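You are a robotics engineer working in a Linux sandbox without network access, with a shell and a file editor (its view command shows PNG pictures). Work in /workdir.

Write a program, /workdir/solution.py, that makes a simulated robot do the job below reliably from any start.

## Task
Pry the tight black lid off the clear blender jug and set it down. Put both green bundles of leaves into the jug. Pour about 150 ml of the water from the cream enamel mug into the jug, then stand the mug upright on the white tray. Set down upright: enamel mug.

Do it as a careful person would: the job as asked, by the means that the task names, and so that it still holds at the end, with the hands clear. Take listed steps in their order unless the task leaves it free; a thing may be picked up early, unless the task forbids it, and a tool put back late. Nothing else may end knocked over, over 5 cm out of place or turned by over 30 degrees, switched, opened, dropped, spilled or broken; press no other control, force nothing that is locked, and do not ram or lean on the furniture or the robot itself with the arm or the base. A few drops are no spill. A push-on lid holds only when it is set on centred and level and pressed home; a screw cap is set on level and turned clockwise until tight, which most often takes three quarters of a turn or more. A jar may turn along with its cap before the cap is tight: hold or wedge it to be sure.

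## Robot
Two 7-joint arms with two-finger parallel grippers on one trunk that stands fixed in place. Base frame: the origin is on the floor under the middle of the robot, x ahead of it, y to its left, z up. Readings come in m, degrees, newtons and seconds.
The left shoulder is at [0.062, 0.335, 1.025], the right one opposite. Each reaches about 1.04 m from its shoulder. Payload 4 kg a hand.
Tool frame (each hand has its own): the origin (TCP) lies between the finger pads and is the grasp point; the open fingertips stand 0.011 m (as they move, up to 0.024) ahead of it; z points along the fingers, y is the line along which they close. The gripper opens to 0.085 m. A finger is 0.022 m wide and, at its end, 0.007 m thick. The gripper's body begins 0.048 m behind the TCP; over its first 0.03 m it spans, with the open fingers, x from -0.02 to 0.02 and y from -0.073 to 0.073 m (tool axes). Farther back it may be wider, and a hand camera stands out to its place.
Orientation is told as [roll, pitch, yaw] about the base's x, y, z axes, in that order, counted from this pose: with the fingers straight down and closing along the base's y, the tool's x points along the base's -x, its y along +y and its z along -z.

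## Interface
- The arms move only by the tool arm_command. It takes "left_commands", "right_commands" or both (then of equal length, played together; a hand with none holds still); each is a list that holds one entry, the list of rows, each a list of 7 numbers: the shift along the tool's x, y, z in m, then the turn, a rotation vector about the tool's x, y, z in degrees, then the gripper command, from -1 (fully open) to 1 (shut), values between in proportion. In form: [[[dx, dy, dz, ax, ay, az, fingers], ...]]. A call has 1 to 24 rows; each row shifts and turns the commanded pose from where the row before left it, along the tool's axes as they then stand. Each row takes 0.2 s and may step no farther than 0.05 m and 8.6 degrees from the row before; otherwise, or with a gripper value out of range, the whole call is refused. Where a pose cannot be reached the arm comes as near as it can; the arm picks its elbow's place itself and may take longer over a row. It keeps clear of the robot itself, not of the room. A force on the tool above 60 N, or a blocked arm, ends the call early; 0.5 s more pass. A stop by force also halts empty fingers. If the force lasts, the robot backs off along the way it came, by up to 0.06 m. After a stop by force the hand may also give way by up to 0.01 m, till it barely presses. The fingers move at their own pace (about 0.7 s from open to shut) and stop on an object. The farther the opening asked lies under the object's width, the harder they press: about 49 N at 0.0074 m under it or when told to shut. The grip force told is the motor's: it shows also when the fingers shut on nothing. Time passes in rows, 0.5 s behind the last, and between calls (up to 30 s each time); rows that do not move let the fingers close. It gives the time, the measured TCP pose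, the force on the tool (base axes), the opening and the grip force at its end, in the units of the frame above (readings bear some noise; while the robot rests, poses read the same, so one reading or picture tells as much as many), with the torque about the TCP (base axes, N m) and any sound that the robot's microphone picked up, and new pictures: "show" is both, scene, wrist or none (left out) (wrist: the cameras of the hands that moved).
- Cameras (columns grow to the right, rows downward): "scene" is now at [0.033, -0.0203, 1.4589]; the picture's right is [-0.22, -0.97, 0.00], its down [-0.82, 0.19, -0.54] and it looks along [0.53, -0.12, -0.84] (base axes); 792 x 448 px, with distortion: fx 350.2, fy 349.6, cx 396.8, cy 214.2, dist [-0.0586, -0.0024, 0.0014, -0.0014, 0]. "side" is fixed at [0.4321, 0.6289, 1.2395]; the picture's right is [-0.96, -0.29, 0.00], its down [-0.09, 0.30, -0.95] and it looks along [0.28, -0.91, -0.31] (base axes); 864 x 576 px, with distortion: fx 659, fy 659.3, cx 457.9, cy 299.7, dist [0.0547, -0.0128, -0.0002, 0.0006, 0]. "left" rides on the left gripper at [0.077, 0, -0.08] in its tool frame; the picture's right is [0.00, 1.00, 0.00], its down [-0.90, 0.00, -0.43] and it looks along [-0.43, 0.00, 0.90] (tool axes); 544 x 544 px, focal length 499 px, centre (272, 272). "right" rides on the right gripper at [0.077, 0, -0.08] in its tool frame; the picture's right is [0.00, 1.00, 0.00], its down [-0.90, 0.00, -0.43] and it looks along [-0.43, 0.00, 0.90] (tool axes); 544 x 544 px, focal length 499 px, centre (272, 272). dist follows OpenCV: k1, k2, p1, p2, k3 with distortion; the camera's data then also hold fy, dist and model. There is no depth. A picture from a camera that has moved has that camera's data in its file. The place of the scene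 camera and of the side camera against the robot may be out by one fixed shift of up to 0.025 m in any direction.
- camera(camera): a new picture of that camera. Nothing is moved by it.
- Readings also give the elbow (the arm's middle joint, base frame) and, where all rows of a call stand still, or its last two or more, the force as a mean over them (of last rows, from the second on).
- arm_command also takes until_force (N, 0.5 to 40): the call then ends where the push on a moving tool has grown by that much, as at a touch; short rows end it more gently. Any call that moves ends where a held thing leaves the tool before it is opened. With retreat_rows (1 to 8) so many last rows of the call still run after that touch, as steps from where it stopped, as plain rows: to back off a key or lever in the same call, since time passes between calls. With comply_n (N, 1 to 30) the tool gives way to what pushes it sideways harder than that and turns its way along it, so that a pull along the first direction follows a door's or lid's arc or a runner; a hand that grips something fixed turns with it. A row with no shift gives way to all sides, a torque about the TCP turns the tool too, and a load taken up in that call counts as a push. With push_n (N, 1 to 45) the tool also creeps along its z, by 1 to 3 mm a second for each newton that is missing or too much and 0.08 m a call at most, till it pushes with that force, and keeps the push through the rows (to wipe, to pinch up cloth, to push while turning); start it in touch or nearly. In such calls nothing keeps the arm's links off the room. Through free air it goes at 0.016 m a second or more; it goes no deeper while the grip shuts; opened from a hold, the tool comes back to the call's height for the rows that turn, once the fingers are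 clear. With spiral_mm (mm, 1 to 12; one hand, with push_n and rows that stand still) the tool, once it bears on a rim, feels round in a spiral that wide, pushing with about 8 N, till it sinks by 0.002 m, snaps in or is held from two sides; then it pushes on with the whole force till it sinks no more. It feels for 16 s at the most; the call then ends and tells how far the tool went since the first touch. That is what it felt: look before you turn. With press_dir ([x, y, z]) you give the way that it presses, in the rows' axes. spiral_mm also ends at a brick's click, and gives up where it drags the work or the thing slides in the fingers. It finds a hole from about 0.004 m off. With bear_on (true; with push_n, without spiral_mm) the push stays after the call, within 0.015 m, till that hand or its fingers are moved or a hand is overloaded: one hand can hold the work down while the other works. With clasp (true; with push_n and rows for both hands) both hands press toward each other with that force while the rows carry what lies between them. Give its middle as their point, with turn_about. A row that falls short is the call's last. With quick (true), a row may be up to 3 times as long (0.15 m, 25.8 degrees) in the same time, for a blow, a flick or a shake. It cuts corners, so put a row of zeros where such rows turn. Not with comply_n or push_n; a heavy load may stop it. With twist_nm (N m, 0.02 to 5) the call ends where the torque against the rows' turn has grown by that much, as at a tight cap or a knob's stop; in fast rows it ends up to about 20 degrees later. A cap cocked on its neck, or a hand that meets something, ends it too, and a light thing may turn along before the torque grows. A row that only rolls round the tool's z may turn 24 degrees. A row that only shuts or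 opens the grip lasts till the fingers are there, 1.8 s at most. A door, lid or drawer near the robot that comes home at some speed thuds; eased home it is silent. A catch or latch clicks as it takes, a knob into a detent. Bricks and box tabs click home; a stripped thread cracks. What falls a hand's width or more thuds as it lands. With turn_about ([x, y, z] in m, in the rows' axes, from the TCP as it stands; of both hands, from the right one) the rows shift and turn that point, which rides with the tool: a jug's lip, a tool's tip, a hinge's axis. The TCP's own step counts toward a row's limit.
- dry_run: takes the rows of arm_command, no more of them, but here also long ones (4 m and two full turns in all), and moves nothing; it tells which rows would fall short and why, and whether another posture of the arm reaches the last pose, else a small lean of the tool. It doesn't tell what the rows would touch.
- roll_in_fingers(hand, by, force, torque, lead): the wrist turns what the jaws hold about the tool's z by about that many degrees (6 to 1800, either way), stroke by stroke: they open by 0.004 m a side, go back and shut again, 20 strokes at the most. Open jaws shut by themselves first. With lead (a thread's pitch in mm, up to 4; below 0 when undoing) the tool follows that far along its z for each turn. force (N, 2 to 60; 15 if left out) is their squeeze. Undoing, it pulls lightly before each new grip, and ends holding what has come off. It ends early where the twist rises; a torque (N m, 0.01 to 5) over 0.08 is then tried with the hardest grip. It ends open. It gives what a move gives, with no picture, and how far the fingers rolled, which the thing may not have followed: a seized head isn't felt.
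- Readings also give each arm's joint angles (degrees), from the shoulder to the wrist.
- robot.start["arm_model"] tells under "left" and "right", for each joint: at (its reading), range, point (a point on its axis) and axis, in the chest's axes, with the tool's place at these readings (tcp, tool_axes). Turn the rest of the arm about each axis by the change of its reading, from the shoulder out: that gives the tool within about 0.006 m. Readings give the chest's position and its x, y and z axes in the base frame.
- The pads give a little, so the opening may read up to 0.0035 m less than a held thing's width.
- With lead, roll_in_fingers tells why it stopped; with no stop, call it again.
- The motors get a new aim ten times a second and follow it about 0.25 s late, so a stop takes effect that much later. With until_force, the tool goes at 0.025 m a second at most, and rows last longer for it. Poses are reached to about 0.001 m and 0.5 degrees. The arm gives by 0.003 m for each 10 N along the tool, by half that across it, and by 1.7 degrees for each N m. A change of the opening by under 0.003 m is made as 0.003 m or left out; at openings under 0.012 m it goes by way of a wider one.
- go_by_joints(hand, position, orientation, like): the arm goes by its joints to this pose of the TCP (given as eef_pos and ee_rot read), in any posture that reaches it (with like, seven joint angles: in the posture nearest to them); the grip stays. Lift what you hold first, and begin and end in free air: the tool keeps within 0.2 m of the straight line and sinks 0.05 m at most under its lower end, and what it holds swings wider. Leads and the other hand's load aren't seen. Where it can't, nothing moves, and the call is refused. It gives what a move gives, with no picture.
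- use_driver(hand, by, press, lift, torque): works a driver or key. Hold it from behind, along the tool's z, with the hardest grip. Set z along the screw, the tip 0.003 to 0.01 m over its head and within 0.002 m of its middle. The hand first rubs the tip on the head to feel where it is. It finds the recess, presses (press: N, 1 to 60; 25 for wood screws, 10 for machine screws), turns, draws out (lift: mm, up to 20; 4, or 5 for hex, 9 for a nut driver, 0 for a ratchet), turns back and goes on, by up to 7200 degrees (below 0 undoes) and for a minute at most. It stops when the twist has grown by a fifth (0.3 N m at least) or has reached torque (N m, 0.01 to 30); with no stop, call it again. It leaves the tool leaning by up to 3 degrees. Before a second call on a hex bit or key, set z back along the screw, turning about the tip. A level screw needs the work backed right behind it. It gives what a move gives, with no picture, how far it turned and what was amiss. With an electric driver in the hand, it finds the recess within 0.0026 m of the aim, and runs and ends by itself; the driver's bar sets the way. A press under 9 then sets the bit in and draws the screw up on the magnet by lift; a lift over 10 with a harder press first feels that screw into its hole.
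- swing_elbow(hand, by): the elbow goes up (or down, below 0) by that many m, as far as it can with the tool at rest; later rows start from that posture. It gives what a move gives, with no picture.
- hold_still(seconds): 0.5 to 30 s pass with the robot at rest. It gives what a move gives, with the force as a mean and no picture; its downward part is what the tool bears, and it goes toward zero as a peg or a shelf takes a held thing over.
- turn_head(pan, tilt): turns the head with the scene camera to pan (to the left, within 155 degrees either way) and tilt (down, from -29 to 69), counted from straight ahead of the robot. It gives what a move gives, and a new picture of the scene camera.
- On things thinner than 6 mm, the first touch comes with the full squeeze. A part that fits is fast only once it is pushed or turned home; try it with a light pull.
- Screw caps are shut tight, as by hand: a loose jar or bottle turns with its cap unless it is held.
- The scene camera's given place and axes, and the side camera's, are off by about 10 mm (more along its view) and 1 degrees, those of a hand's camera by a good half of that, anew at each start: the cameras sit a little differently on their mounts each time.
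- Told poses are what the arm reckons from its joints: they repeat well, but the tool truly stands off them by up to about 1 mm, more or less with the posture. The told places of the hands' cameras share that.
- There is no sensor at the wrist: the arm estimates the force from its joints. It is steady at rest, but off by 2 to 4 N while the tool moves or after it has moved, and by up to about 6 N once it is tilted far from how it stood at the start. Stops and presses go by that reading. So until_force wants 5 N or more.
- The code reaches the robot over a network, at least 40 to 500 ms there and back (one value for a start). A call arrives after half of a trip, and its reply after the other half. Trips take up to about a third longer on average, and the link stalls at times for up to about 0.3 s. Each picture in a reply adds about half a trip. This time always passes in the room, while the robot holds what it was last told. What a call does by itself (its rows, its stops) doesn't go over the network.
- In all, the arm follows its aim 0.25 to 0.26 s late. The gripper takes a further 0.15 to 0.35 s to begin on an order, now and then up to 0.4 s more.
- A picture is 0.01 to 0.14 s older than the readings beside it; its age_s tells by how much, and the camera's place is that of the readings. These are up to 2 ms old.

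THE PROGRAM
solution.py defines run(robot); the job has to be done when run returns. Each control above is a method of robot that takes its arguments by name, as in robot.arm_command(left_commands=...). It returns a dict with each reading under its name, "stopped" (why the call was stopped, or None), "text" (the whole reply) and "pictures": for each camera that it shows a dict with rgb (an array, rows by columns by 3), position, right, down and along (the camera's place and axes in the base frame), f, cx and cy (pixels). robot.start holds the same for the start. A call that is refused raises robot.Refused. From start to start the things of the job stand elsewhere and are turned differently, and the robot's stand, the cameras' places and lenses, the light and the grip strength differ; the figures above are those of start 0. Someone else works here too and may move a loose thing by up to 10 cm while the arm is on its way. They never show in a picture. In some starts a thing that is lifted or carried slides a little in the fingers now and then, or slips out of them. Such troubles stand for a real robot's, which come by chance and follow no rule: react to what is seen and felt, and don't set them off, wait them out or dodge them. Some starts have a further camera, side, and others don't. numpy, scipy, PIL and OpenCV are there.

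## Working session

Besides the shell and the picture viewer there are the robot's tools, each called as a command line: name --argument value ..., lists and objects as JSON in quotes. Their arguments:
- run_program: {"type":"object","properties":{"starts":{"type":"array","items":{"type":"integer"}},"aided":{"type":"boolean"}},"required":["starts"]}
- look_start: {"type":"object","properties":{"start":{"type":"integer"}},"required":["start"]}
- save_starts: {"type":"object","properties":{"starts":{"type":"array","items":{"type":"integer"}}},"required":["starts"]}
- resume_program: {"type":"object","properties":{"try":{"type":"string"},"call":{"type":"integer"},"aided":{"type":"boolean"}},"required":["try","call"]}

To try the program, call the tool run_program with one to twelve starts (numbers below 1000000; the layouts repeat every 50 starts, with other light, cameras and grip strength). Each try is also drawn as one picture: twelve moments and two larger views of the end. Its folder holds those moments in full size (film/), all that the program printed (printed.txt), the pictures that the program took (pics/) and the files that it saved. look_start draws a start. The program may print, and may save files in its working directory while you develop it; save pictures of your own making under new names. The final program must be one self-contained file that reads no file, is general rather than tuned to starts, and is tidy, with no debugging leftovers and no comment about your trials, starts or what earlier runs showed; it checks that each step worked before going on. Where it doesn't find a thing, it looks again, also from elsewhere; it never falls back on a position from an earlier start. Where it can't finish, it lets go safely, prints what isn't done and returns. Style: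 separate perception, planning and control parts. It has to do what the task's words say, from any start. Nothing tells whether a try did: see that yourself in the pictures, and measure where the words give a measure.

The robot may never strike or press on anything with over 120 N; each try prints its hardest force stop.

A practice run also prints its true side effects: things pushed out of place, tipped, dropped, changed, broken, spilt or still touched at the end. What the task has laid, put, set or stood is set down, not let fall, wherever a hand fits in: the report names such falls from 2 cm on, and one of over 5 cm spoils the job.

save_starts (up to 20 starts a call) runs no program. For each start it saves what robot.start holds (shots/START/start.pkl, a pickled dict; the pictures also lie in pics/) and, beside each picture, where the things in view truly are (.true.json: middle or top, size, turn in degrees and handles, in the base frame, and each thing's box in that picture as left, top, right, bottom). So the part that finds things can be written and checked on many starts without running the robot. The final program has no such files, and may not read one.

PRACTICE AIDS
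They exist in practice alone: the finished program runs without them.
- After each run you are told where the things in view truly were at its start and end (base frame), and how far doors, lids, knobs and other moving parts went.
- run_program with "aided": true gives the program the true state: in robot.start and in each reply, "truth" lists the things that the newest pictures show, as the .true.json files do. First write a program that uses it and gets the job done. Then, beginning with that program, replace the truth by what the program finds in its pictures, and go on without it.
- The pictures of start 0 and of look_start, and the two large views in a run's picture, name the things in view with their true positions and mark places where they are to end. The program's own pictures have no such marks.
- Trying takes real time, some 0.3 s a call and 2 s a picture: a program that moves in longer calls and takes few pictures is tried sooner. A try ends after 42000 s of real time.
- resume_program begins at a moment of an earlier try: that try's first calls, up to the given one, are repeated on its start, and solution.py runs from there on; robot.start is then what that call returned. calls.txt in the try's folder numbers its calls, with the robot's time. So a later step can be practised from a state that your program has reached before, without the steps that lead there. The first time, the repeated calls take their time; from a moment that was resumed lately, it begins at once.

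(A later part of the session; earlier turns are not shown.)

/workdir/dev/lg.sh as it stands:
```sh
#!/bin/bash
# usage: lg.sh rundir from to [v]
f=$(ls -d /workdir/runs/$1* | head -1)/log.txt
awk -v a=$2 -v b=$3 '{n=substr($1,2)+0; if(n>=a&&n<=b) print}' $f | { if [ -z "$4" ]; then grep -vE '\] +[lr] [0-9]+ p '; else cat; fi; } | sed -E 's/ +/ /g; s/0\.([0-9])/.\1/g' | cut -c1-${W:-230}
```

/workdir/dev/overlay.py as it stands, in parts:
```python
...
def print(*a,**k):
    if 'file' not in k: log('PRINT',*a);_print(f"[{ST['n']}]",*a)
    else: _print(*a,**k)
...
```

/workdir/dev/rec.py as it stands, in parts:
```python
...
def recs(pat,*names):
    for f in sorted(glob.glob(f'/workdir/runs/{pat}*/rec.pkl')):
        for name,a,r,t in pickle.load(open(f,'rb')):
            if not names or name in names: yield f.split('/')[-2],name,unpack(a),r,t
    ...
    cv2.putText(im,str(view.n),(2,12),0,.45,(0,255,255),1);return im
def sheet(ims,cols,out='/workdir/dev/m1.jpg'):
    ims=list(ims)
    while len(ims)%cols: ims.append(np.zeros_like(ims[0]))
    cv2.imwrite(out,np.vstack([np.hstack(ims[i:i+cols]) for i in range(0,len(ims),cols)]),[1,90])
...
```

```bash
cd /workdir && W=330 dev/lg.sh 016_start4 105 202 | grep "find_bundles\|a bundle\|TRUTH" | cut -c1-300; W=200 dev/lg.sh 016_start9 100 240 | grep -v "look from\|find_rim\|find_handle\|resting"
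```

```text
[112 t=240] find_bundles [view112, [.8015 .031 .785 ], [.2, .2]] -> [[ .7725 .026 -74. ], [ .8315 .035 -83. ]]
[115 t=249] travel [left, a bundle] -> plan c=.96 [P(.747,.114,.870 x@-74 z@-74/38), P(.757,.080,.792 x@-74 z@-74/38)] q=[-14. 63. -28. 65. -35. 48. 100.] [P(.773,.026,.785 x@-74 z@0/-90), P(.029,.000,.048 x@-0 z@0/38)] cpu .2
[116 t=249] find_bundles [view116, [.7725 .026 .785 ], [.15, .15]] -> [[ .7725 .027 -75. ], [ .8345 .034 -83. ]]
[124 t=265] TRUTH bundle [ .764 .061 .9 108. 35. ]
[125 t=268] TRUTH bundle [ .703 -.119 1.032 74. 21. ]
[126 t=270] TRUTH bundle [ .623 -.284 1.117 55. 61. ]
[127 t=272] TRUTH bundle [ .601 -.251 1.039 -20. 81. ]
[129 t=277] TRUTH bundle [ .609 -.255 .92 -20. 81. ]
[130 t=280] TRUTH bundle [ .611 -.257 .881 -19. 81. ]
[131 t=281] TRUTH bundle [ .619 -.258 .854 14. 79. ]
[139 t=296] find_bundles [view139, [.8315 .035 .785 ], [.2, .2]] -> [[ .8315 .036 -83. ]]
[141 t=301] travel [left, a bundle] -> plan c=1.40 [P(.812,.118,.877 x@-69 z@-69/48), P(.823,.090,.793 x@-69 z@-69/48)] q=[ 1. 65. -0. 44. -45. 61. 86.] [P(.832,.036,.785 x@-83 z@0/-90), P(.035,.000,.043 x@-0 z@-0/48)] cpu .1
[142 t=301] find_bundles [view142, [.8315 .036 .785 ], [.15, .15]] -> [[ .8325 .036 -83. ]]
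[150 t=314] TRUTH bundle [ .839 .034 .787 105. 19. ]
[159 t=335] find_bundles [view159, [ .748 -.028 .785], [.21, .58]] -> [[ .825 .026 -73. ]]
[163 t=343] find_bundles [view163, [.825 .026 .785], [.2, .2]] -> [[ .836 .034 -78. ]]
[165 t=349] travel [left, a bundle] -> plan c=1.38 [P(.810,.114,.877 x@-64 z@-64/48), P(.823,.087,.793 x@-64 z@-64/48)] q=[ 2. 61. -0. 51. -46. 55. 85.] [P(.836,.034,.785 x@-78 z@0/-90), P(.035,.000,.043 x@-0 z@-0/48)] cpu .1
[166 t=349] find_bundles [view166, [.836 .034 .785], [.15, .15]] -> [[ .837 .034 -77. ]]
[185 t=392] find_bundles [view185, [ .748 -.028 .785], [.21, .58]] -> [[ .829 .026 -68. ]]
[189 t=399] find_bundles [view189, [.829 .026 .785], [.2, .2]] -> [[ .84 .033 -72. ]]
[191 t=406] travel [left, a bundle] -> plan c=1.17 [P(.802,.115,.870 x@-58 z@-58/38), P(.821,.085,.792 x@-58 z@-58/38)] q=[-12. 62. -29. 67. -38. 32. 91.] [P(.840,.033,.785 x@-72 z@0/-90), P(.029,.000,.048 x@0 z@-0/38)] cpu .1
[192 t=406] find_bundles [view192, [.84 .033 .785], [.15, .15]] -> [[ .841 .034 -72. ]]
[200 t=420] TRUTH bundle [ .824 .063 .905 111. 17. ]
[201 t=424] TRUTH bundle [ .836 .04 .789 72. 9. ]
[102 t=211] == load_bundle
[107 t=228] == take_bundle
[111 t=237] find_bundles [view111, [.678 .204 .785], [.2, .2]] -> [[ .681 .174 12. ], [.675 .235 6. ]]
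[113 t=243] travel [left, a bundle] -> plan c=1.07 [P(.592,.155,.870 x@12 z@12/38), P(.626,.162,.792 x@12 z@12/38)] q=[ 37. 38. 0. 121. -66. -41. 24.] [P(.681,.174,.785 x@12 z@0/-90), P(.029,-.000,.04
[114 t=243] find_bundles [view114, [.681 .174 .785], [.15, .15]] -> [[ .681 .174 13. ], [.679 .238 4. ]]
[123 t=260] TRUTH bundle [ .643 .166 .9 -166. 35. ]
[124 t=265] TRUTH bundle [ .688 .06 .96 -154. 82. ]
[125 t=270] TRUTH bundle [ .617 -.052 1.162 -164. 100. ]
[126 t=274] TRUTH bundle [ .593 -.236 1.043 -63. 81. ]
[126 t=274] travel [left, the jug's mouth] -> plan c=1.44 [P(.593,-.229,1.096 x@105 z@-75/56), P(.596,-.240,.938 x@105 z@-75/56)] q=[ 38. 48. -0. 33. -20. 71. -142.] -75 cpu .8
[128 t=279] TRUTH bundle [ .595 -.244 .923 -63. 81. ]
[129 t=282] TRUTH bundle [ .596 -.247 .884 -63. 81. ]
[130 t=283] TRUTH bundle [ .597 -.255 .856 -77. 82. ]
[132 t=287] == load_bundle
[134 t=288] == take_bundle
[137 t=293] find_bundles [view137, [.675 .235 .785], [.2, .2]] -> [[.674 .234 4. ]]
[139 t=300] travel [left, a bundle] -> plan c=1.85 [P(.582,.210,.863 x@-3 z@24/27), P(.618,.227,.793 x@-3 z@24/27)] q=[ 18. 52. -32. 123. 113. 82. -147.] [P(.674,.234,.785 x@4 z@0/-90), P(.020,.001,.0
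[140 t=300] find_bundles [view140, [.674 .234 .785], [.15, .15]] -> [[.677 .233 6. ]]
[147 t=313] TRUTH bundle [ .635 .219 .897 -175. 18. ]
[148 t=317] TRUTH bundle [ .724 -.019 1.096 -158. 67. ]
[149 t=322] TRUTH bundle [ .598 -.189 1.135 -145. 101. ]
[150 t=324] TRUTH bundle [ .592 -.209 1.043 -142. 95. ]
[150 t=324] travel [left, the jug's mouth] -> plan c=2.05 [P(.582,-.208,1.097 x@120 z@-60/63), P(.577,-.199,.963 x@120 z@-60/63)] q=[ 51. 47. 29. 34. -33. 77. -154.] -60 cpu .7
[152 t=330] TRUTH bundle [ .589 -.202 .925 -150. 97. ]
[153 t=332] TRUTH bundle [ .589 -.201 .91 -157. 98. ]
[154 t=333] TRUTH bundle [ .58 -.21 .849 -179. 119. ]
[156 t=338] == pour_water
[168 t=363] find_leaves [[view158, view168], P(.594,-.225,.760 x@117 z@0/-90)] -> arr(662, 3)
[173 t=380] == take_mug
[178 t=390] travel [left, the mug] -> plan c=.51 [P(.581,.311,.835 x@88 z@88/15), P(.583,.393,.813 x@88 z@88/15)] q=[ 44. 74. 26. 69. 38. 84. -135.] None cpu 1.1
[183 t=398] TRUTH enamel cup [ .583 .409 .825 94. 0. ]
[185 t=400] fit_held_mug [view185, P(.583,.397,.780 x@93 z@61/-90)] -> [P(.584,.396,.779 x@93 z@-81/-89), .5807]
[185 t=400] find_water [view185, P(.584,.396,.779 x@93 z@-81/-89)] -> [202.1, .1362]
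[185 t=400] measure_water [] -> 202.1 cpu .9
[185 t=400] reach pour plan c=2.06 [P(.584,.393,.833 x@88 z@88/15), P(.584,.393,1.019 x@88 z@88/15), P(.580,-.165,1.019 x@-14 z@-15/16), P(.578,-.153,1.031 x@-54 z@-6/25), P(.577,-.151,1.007 x@-63 z@6
[186 t=408] TRUTH enamel cup [ .59 .246 1.01 64. 0. ]
[187 t=413] TRUTH enamel cup [ .597 -.122 1.01 -1. 1. ]
[188 t=414] TRUTH enamel cup [ .596 -.168 1.009 -9. 1. ]
[190 t=420] TRUTH enamel cup [ .592 -.146 .997 -3. 48. ]
[191 t=425] TRUTH enamel cup [ .592 -.147 .997 1. 62. ]
[194 t=434] TRUTH enamel cup [ .596 -.168 1.01 -9. 1. ]
[196 t=436] fit_held_mug [view196, P(.582,-.166,.964 x@-10 z@-24/-90)] -> [P(.585,-.164,.963 x@-10 z@-124/-89), .6362]
[196 t=436] find_water [view196, P(.585,-.164,.963 x@-10 z@-124/-89)] -> [107.5, .1583]
[196 t=436] measure_water [] -> 107.5 cpu .8
[198 t=443] TRUTH enamel cup [ .589 -.149 .997 1. 59. ]
[199 t=448] TRUTH enamel cup [ .59 -.153 .997 6. 73. ]
[202 t=456] TRUTH enamel cup [ .594 -.169 1.011 -9. 1. ]
[204 t=458] fit_held_mug [view204, P(.583,-.166,.964 x@-10 z@35/-90)] -> [P(.581,-.165,.964 x@-10 z@-52/-89), .6383]
[204 t=458] find_water [view204, P(.581,-.165,.964 x@-10 z@-52/-89)] -> [56.77, .1301]
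[204 t=458] measure_water [] -> 56.77 cpu .8
[204 t=458] PRINT Poured about 145 ml.
[204 t=458] == stand_mug
[204 t=458] reach the tray plan c=1.82 [P(.577,-.167,1.020 x@-12 z@-15/16), P(.577,-.167,1.020 x@-12 z@-15/16), P(.691,.156,1.020 x@50 z@45/16), P(.691,.156,.830 x@50 z@45/16), P(.643,.109,.849 x@50 z
[205 t=465] TRUTH enamel cup [ .703 .169 1.011 51. 2. ]
[206 t=468] TRUTH enamel cup [ .703 .168 .821 51. 1. ]
[207 t=470] TRUTH enamel cup [ .703 .169 .815 51. 1. ]
[208 t=472] TRUTH enamel cup [ .703 .169 .81 51. 1. ]
[210 t=475] == return_jug
[218 t=491] find_leaves [[view215, view218], P(.593,-.226,.760 x@119 z@0/-90)] -> arr(760, 3)
[218 t=491] == carry_jug
[221 t=500] travel [right, the jug] -> plan c=.48 [P(.565,-.163,1.015 x@2 z@-13/69), P(.589,-.169,.949 x@2 z@-13/69), P(.589,-.169,.957 x@2 z@-13/69), P(.632,-.189,.957 x@-28 z@-42/69), P(.669,-.222,.
[227 t=510] TRUTH blender jug [ .581 -.203 .853 115. 0. ] bundle [ .593 -.253 .856 -48. 80. ]
[228 t=511] TRUTH blender jug [ .582 -.203 .861 115. 0. ] bundle [ .578 -.207 .857 178. 119. ] bundle [ .593 -.253 .864 -48. 80. ]
[229 t=513] TRUTH blender jug [ .609 -.215 .861 86. 0. ] bundle [ .603 -.217 .857 149. 120. ] bundle [ .594 -.264 .863 -81. 80. ]
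[230 t=515] TRUTH blender jug [ .636 -.234 .86 56. 1. ] bundle [ .63 -.233 .856 120. 120. ] bundle [ .599 -.269 .863 -112. 80. ]
[232 t=518] TRUTH blender jug [ .636 -.234 .853 56. 0. ] bundle [ .63 -.232 .849 119. 120. ] bundle [ .599 -.269 .856 -110. 80. ]
[240 t=534] cpu total 21.816096261000002
```

```bash
cd /workdir && grep "place for the lid" runs/016_start9/log.txt | cut -c1-250; cat > /tmp/a.py <<'E'
import sys;sys.path.insert(0,'/workdir/dev')
from rec import *
ims=[];seen=set()
for run,name,a,r,t in recs('016_start9','find_rim','find_water'):
    v=a[0]
    if v.n>=158 and v.n not in seen and v.n not in(175,179,176):
        seen.add(v.n);im=cv2.resize(v.raw[...,::-1],(400,400),interpolation=cv2.INTER_AREA).copy();cv2.putText(im,str(v.n),(2,14),0,.5,(0,255,255),1);ims.append(im)
print(sorted(seen));sheet(ims[:12],4)
E
python3 /tmp/a.py
```

```text
[85 t=176]   reach a place for the lid plan c=0.59 [P(0.587,-0.227,1.016 x@15 z@15/62), P(0.587,-0.227,1.016 x@15 z@15/62), P(0.774,-0.281,1.016 x@15 z@15/62), P(0.774,-0.281,0.813 x@15 z@15/62), P(0.742,-0.289,0.875 x@15 z@15/62)] q=[  9.  15.  -0. 
[158, 160, 173, 185, 189, 196, 197, 204, 215, 217, 223, 237]
```

View /workdir/dev/m1.jpg

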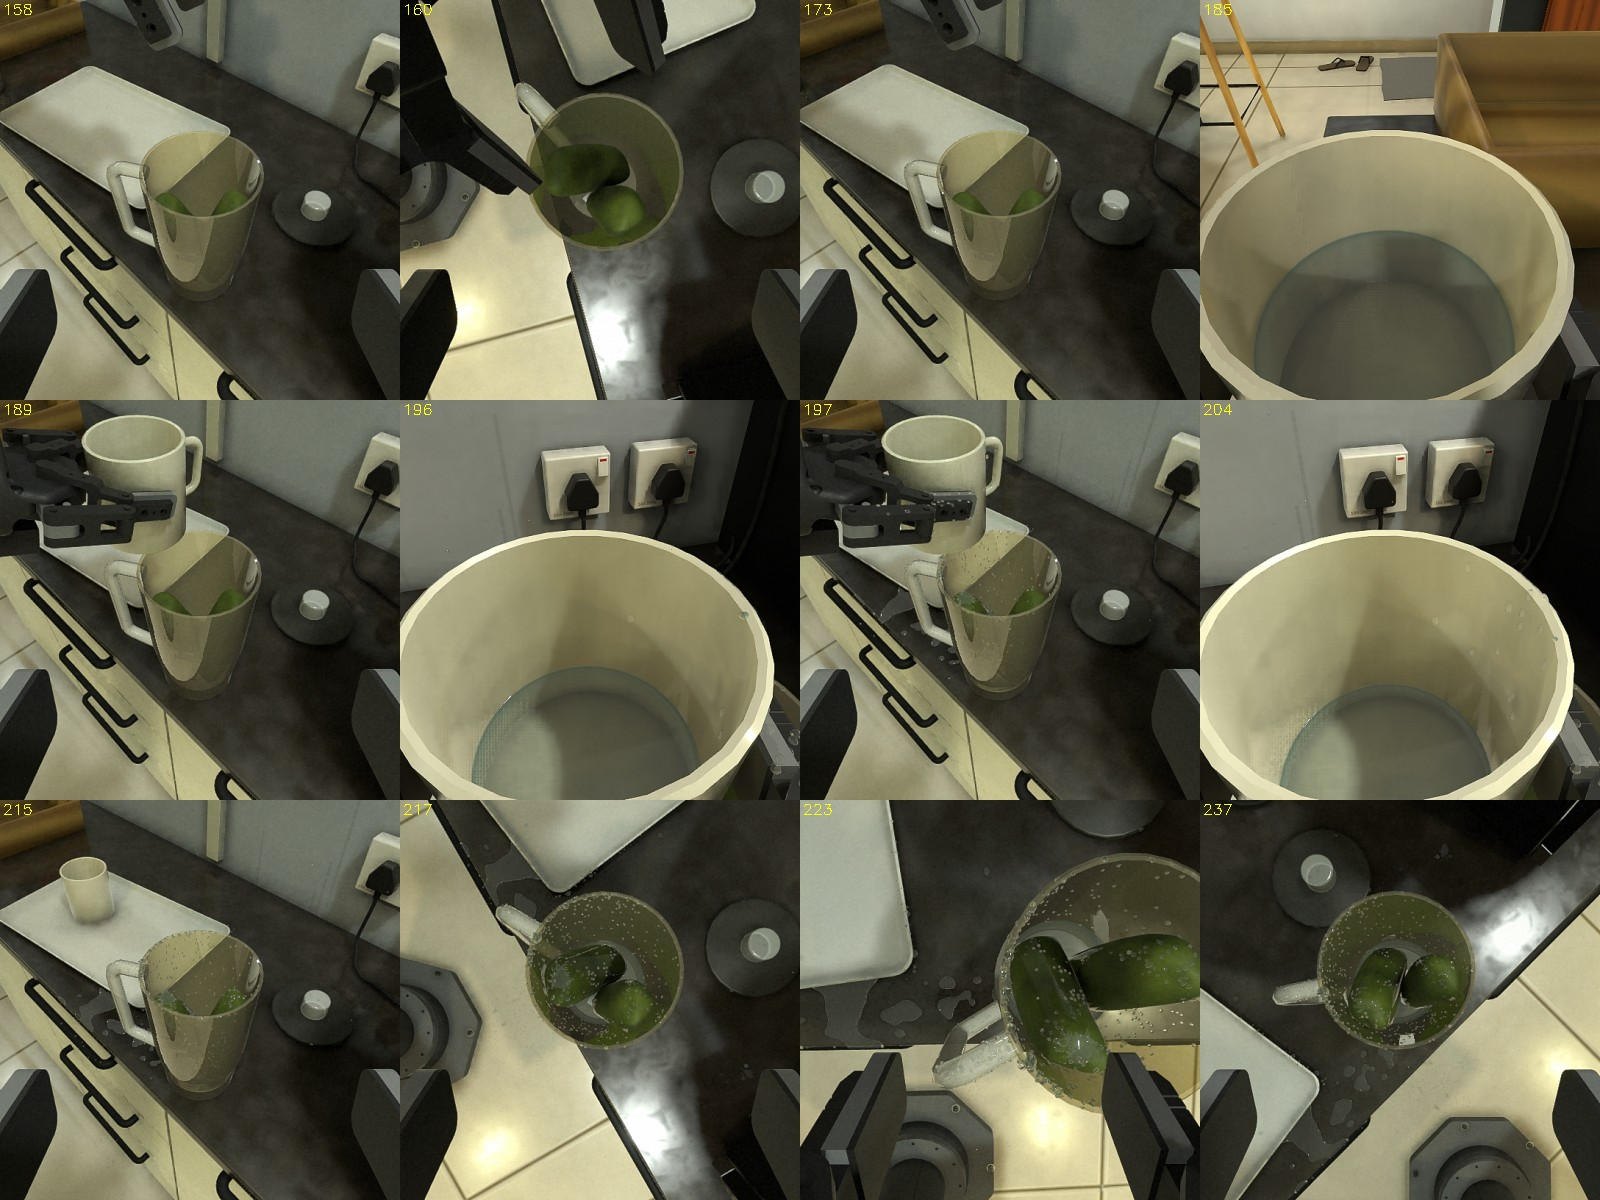

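```bash
cd /workdir && ls -la . src dev runs | head -120 && wc -l src/*.py && cat build.sh
```

```text
.:
total 140
drwxr-xr-x  9 agent agent  4096 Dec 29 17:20 .
drwxr-xr-x 22 root  root   4096 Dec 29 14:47 ..
drwxr-xr-x  2 agent agent  4096 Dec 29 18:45 __pycache__
-rwxr-xr-x  1 agent agent   119 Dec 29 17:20 build.sh
drwxr-xr-x  2 agent agent  4096 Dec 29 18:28 dev
drwxr-xr-x  2 agent agent  4096 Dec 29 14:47 pics
drwxr-xr-x 50 agent agent  4096 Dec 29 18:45 runs
drwxr-xr-x 32 agent agent  4096 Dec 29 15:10 shots
-rw-r--r--  1 agent agent 98621 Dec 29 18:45 solution.py
drwxr-xr-x  2 agent agent  4096 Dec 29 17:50 src
drwxr-xr-x  3 agent agent  4096 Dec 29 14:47 start0

dev:
total 1092
drwxr-xr-x 2 agent agent   4096 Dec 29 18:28 .
drwxr-xr-x 9 agent agent   4096 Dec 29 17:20 ..
-rw-r--r-- 1 agent agent   1116 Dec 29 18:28 aid.py
-rw-r--r-- 1 agent agent 280894 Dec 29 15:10 c.jpg
-rw-r--r-- 1 agent agent   3549 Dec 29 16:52 collect.py
-rw-r--r-- 1 agent agent    593 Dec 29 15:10 crop.py
-rw-r--r-- 1 agent agent   1635 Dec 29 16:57 ds.py
-rw-r--r-- 1 agent agent   1297 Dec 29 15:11 e1.py
-rw-r--r-- 1 agent agent   1429 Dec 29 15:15 e2.py
-rw-r--r-- 1 agent agent    881 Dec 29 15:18 e3.py
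-rw-r--r-- 1 agent agent   1092 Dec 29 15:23 e4.py
-rw-r--r-- 1 agent agent   1131 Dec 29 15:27 e5.py
-rw-r--r-- 1 agent agent   1980 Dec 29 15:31 e6.py
-rw-r--r-- 1 agent agent   1635 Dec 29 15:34 e7.py
-rw-r--r-- 1 agent agent   2168 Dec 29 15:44 e8.py
-rw-r--r-- 1 agent agent   3054 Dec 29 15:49 e9.py
-rw-r--r-- 1 agent agent    913 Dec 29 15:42 fitpol.py
-rwxr-xr-x 1 agent agent    291 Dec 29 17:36 lg.sh
-rw-r--r-- 1 agent agent 376545 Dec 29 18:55 m1.jpg
-rw-r--r-- 1 agent agent 344569 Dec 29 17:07 m2.jpg
-rw-r--r-- 1 agent agent    864 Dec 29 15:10 mont.py
-rw-r--r-- 1 agent agent   5689 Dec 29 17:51 overlay.py
-rw-r--r-- 1 agent agent   2009 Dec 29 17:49 rec.py
-rw-r--r-- 1 agent agent    476 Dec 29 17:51 resume.py
-rw-r--r-- 1 agent agent    564 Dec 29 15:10 summ.py
-rw-r--r-- 1 agent agent   2004 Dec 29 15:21 top.py
-rw-r--r-- 1 agent agent    809 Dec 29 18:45 x1.py
-rw-r--r-- 1 agent agent   4573 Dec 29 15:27 xlib.py

runs:
total 200
drwxr-xr-x 50 agent agent 4096 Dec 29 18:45 .
drwxr-xr-x  9 agent agent 4096 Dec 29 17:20 ..
drwxr-xr-x  4 agent agent 4096 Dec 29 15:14 003_start1
drwxr-xr-x  4 agent agent 4096 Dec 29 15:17 004_start9
drwxr-xr-x  4 agent agent 4096 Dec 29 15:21 005_start9
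drwxr-xr-x  4 agent agent 4096 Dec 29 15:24 006_start26
drwxr-xr-x  4 agent agent 4096 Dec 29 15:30 007_start9
drwxr-xr-x  4 agent agent 4096 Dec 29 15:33 008_start9
drwxr-xr-x  4 agent agent 4096 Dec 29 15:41 009_start2
drwxr-xr-x  4 agent agent 4096 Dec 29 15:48 010_start9
drwxr-xr-x  4 agent agent 4096 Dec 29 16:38 011_start9
drwxr-xr-x  4 agent agent 4096 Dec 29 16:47 012_start16
drwxr-xr-x  4 agent agent 4096 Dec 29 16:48 012_start2
drwxr-xr-x  4 agent agent 4096 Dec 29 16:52 013_start0
drwxr-xr-x  4 agent agent 4096 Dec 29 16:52 013_start4
drwxr-xr-x  4 agent agent 4096 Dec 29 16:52 013_start7
drwxr-xr-x  4 agent agent 4096 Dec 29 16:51 013_start8
drwxr-xr-x  4 agent agent 4096 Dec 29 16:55 014_start106
drwxr-xr-x  4 agent agent 4096 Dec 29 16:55 014_start163
drwxr-xr-x  4 agent agent 4096 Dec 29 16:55 014_start214
drwxr-xr-x  4 agent agent 4096 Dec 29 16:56 014_start267
drwxr-xr-x  4 agent agent 4096 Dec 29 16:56 014_start319
drwxr-xr-x  4 agent agent 4096 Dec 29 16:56 014_start372
drwxr-xr-x  4 agent agent 4096 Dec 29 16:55 014_start423
drwxr-xr-x  4 agent agent 4096 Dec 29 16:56 014_start474
drwxr-xr-x  4 agent agent 4096 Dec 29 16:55 014_start51
drwxr-xr-x  4 agent agent 4096 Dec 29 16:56 014_start527
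drwxr-xr-x  4 agent agent 4096 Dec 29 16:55 014_start579
drwxr-xr-x  4 agent agent 4096 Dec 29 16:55 014_start8
drwxr-xr-x  4 agent agent 4096 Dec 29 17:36 015_start9
drwxr-xr-x  4 agent agent 4096 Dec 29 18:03 016_start0
drwxr-xr-x  4 agent agent 4096 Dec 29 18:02 016_start16
drwxr-xr-x  4 agent agent 4096 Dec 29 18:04 016_start2
drwxr-xr-x  4 agent agent 4096 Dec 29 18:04 016_start4
drwxr-xr-x  4 agent agent 4096 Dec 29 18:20 016_start9
drwxr-xr-x  4 agent agent 4096 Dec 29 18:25 017_start16
drwxr-xr-x  4 agent agent 4096 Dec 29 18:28 018_start16
drwxr-xr-x  4 agent agent 4096 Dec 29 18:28 018_start9
drwxr-xr-x  4 agent agent 4096 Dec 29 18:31 019_start16
drwxr-xr-x  4 agent agent 4096 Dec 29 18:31 019_start9
drwxr-xr-x  4 agent agent 4096 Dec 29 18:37 020_start109
drwxr-xr-x  4 agent agent 4096 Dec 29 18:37 020_start116
drwxr-xr-x  4 agent agent 4096 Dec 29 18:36 020_start16
drwxr-xr-x  4 agent agent 4096 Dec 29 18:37 020_start166
drwxr-xr-x  4 agent agent 4096 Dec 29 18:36 020_start216
drwxr-xr-x  4 agent agent 4096 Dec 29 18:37 020_start50
drwxr-xr-x  4 agent agent 4096 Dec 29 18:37 020_start59
drwxr-xr-x  4 agent agent 4096 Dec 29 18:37 020_start66
drwxr-xr-x  4 agent agent 4096 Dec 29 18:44 021_start16
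drwxr-xr-x  4 agent agent 4096 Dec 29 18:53 022_start9

src:
total 112
drwxr-xr-x 2 agent agent  4096 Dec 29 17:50 .
drwxr-xr-x 9 agent agent  4096 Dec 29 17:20 ..
-rw-r--r-- 1 agent agent  2412 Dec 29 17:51 a_head.py
-rw-r--r-- 1 agent agent  3129 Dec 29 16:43 b_geom.py
-rw-r--r-- 1 agent agent 17834 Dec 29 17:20 c_perc.py
-rw-r--r-- 1 agent agent 14209 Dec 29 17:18 d_plan.py
-rw-r--r-- 1 agent agent 19457 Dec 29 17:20 e_task.py
-rw-r--r-- 1 agent agent  7453 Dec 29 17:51 f_ctrl.py
-rw-r--r-- 1 agent agent  8920 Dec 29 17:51 g_base.py
-rw-r--r-- 1 agent agent 17593 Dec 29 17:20 h_job.py
   73 src/a_head.py
   94 src/b_geom.py
  357 src/c_perc.py
  296 src/d_plan.py
  375 src/e_task.py
  179 src/f_ctrl.py
  182 src/g_base.py
  372 src/h_job.py
 1928 total
#!/bin/bash
cd /workdir; cat src/[a-z]_*.py "$@" > solution.py; python3 -m py_compile solution.py && wc -l solution.py
```

```bash
cd /workdir && cat src/a_head.py src/b_geom.py
```

```text
"""Pry the lid off a blender jug, put two bundles of leaves in, pour in 150 ml of water
and stand the mug on the tray.

Parts, in order: dimensions, geometry, perception, planning, control, the job.
Lengths are in metres and angles in degrees. A pose is a 4 x 4 matrix in the base frame.
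"""
import itertools
from dataclasses import dataclass, field, replace

import cv2
import numpy as np
from scipy import ndimage
from scipy.optimize import brentq, least_squares
from scipy.spatial import cKDTree
from scipy.spatial.transform import Rotation

# ======================================================================================
# Dimensions
# ======================================================================================


@dataclass(frozen=True)
class Vessel:
    """A round vessel. Its frame is at its foot, with x toward the handle."""
    foot_r: float
    rim_r: float
    height: float
    handle_r: float            # from the axis to the middle of the handle's upright bar
    handle_z: tuple            # heights of the handle's lower and upper bar
    bar_r: float
    wall: float = 0.003

    @property
    def bars(self):
        low, high = self.handle_z
        corners = np.array([(self.foot_r, 0, low), (self.handle_r, 0, low),
                            (self.handle_r, 0, high), (self.rim_r + 0.008, 0, high)])
        return list(zip(corners, corners[1:]))


JUG = Vessel(0.043, 0.0585, 0.185, 0.093, (0.048, 0.162), 0.0075)
MUG = Vessel(0.038, 0.040, 0.090, 0.063, (0.022, 0.073), 0.005)
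JUG_FLOOR = 0.022              # with the blades
MUG_FLOOR = 0.003
WATER_ML = 150.0

LID_R, LID_PLATE, LID_HEIGHT = 0.061, 0.012, 0.036
KNOB_R, KNOB_TOP_R = 0.0195, 0.018
BUNDLE_LENGTH, BUNDLE_R = 0.15, 0.021

COUNTER_Z, COUNTER_DEPTH = 0.76, 0.47
OVEN_FRONT, OVEN_BACK = 0.08, 0.44             # behind the counter's front edge
TRAY_HALF, TRAY_FLOOR_Z, TRAY_RIM_Z = np.array([0.19, 0.12]), 0.764, 0.776
BOX_HALF, BOX_TOP_Z = np.array([0.13, 0.09]), 0.83

FULL_OPENING = 0.085
PAD_CORNERS = ((-0.007, 0.0), (0.009, 0.0))    # (x, z from the tip) of its innermost and top points
PAD_EDGE_X = -0.011
CAMERA_PLACE, CAMERA_DIP = np.array([0.077, 0.0, -0.08]), 25.5
UP = np.array([0.0, 0.0, 1.0])


class Failed(Exception):
    """A step could not be done."""


class Refused(Failed):
    """The robot did not take a call."""


class Slipped(Failed):
    """A held thing left the fingers."""


# ======================================================================================
# Geometry
# ======================================================================================

def unit(vector):
    vector = np.asarray(vector, float)
    return vector / np.maximum(np.linalg.norm(vector, axis=-1, keepdims=True), 1e-12)


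def wrap(angle):
    return (angle + 180.0) % 360.0 - 180.0


def heading(azimuth, dip=0.0):
    """Unit vector at this azimuth, dipping below the horizon by dip."""
    azimuth, dip = np.radians(azimuth), np.radians(dip)
    return np.array([np.cos(azimuth) * np.cos(dip), np.sin(azimuth) * np.cos(dip), -np.sin(dip)])


def azimuth_of(vector):
    return float(np.degrees(np.arctan2(vector[1], vector[0])))


def at_height(point, z):
    return np.array([point[0], point[1], z])


def distance_2d(a, b):
    return float(np.hypot(a[0] - b[0], a[1] - b[1]))


def turn(axis, angle):
    return Rotation.from_rotvec(unit(axis) * np.radians(angle)).as_matrix()


def make_pose(position, axes=np.eye(3)):
    pose = np.eye(4)
    pose[:3, :3], pose[:3, 3] = axes, position
    return pose


def standing_pose(foot, yaw):
    return make_pose(foot, turn(UP, yaw))


def tool_axes(azimuth, dip):
    """Fingers along heading(azimuth, dip), closing horizontally, the camera on top."""
    along, closing = heading(azimuth, dip), heading(azimuth - 90)
    return np.column_stack([np.cross(closing, along), closing, along])


def shifted(pose, offset):
    return make_pose(pose[:3, 3] + offset, pose[:3, :3])


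def backed_off(pose, distance):
    return shifted(pose, -distance * pose[:3, 2])


def transform(pose, points):
    """Points (n, 3) carried by one pose or by an array of poses."""
    return points @ np.swapaxes(pose[..., :3, :3], -1, -2) + pose[..., None, :3, 3]


def turn_between(a, b):
    """Rotation vectors in radians, in base axes, that take poses a to poses b."""
    change = b[..., :3, :3] @ np.swapaxes(a[..., :3, :3], -1, -2)
    vectors = Rotation.from_matrix(change.reshape(-1, 3, 3)).as_rotvec()
    return vectors.reshape(change.shape[:-1])


def separation(a, b):
    """Distance and angle between poses."""
    return (np.linalg.norm(b[..., :3, 3] - a[..., :3, 3], axis=-1),
            np.degrees(np.linalg.norm(turn_between(a, b), axis=-1)))


def densify(keys, step, turn_step):
    """Evenly spaced poses along paths given by their key poses (..., keys, 4, 4)."""
    poses = [keys[..., 0, :, :]]
    for index in range(1, keys.shape[-3]):
        a, b = keys[..., index - 1, :, :], keys[..., index, :, :]
        distance, angle = separation(a, b)
        count = int(np.ceil(max(np.max(distance) / step, np.max(angle) / turn_step, 1e-6)))
        rotation = Rotation.from_rotvec(turn_between(a, b).reshape(-1, 3) / count).as_matrix()
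        rotation = rotation.reshape(a.shape[:-2] + (3, 3))
        for _ in range(count):
            pose = poses[-1].copy()
            pose[..., :3, :3] = rotation @ pose[..., :3, :3]
            pose[..., :3, 3] += (b[..., :3, 3] - a[..., :3, 3]) / count
            poses.append(pose)
    return np.stack(poses, axis=-3)
```

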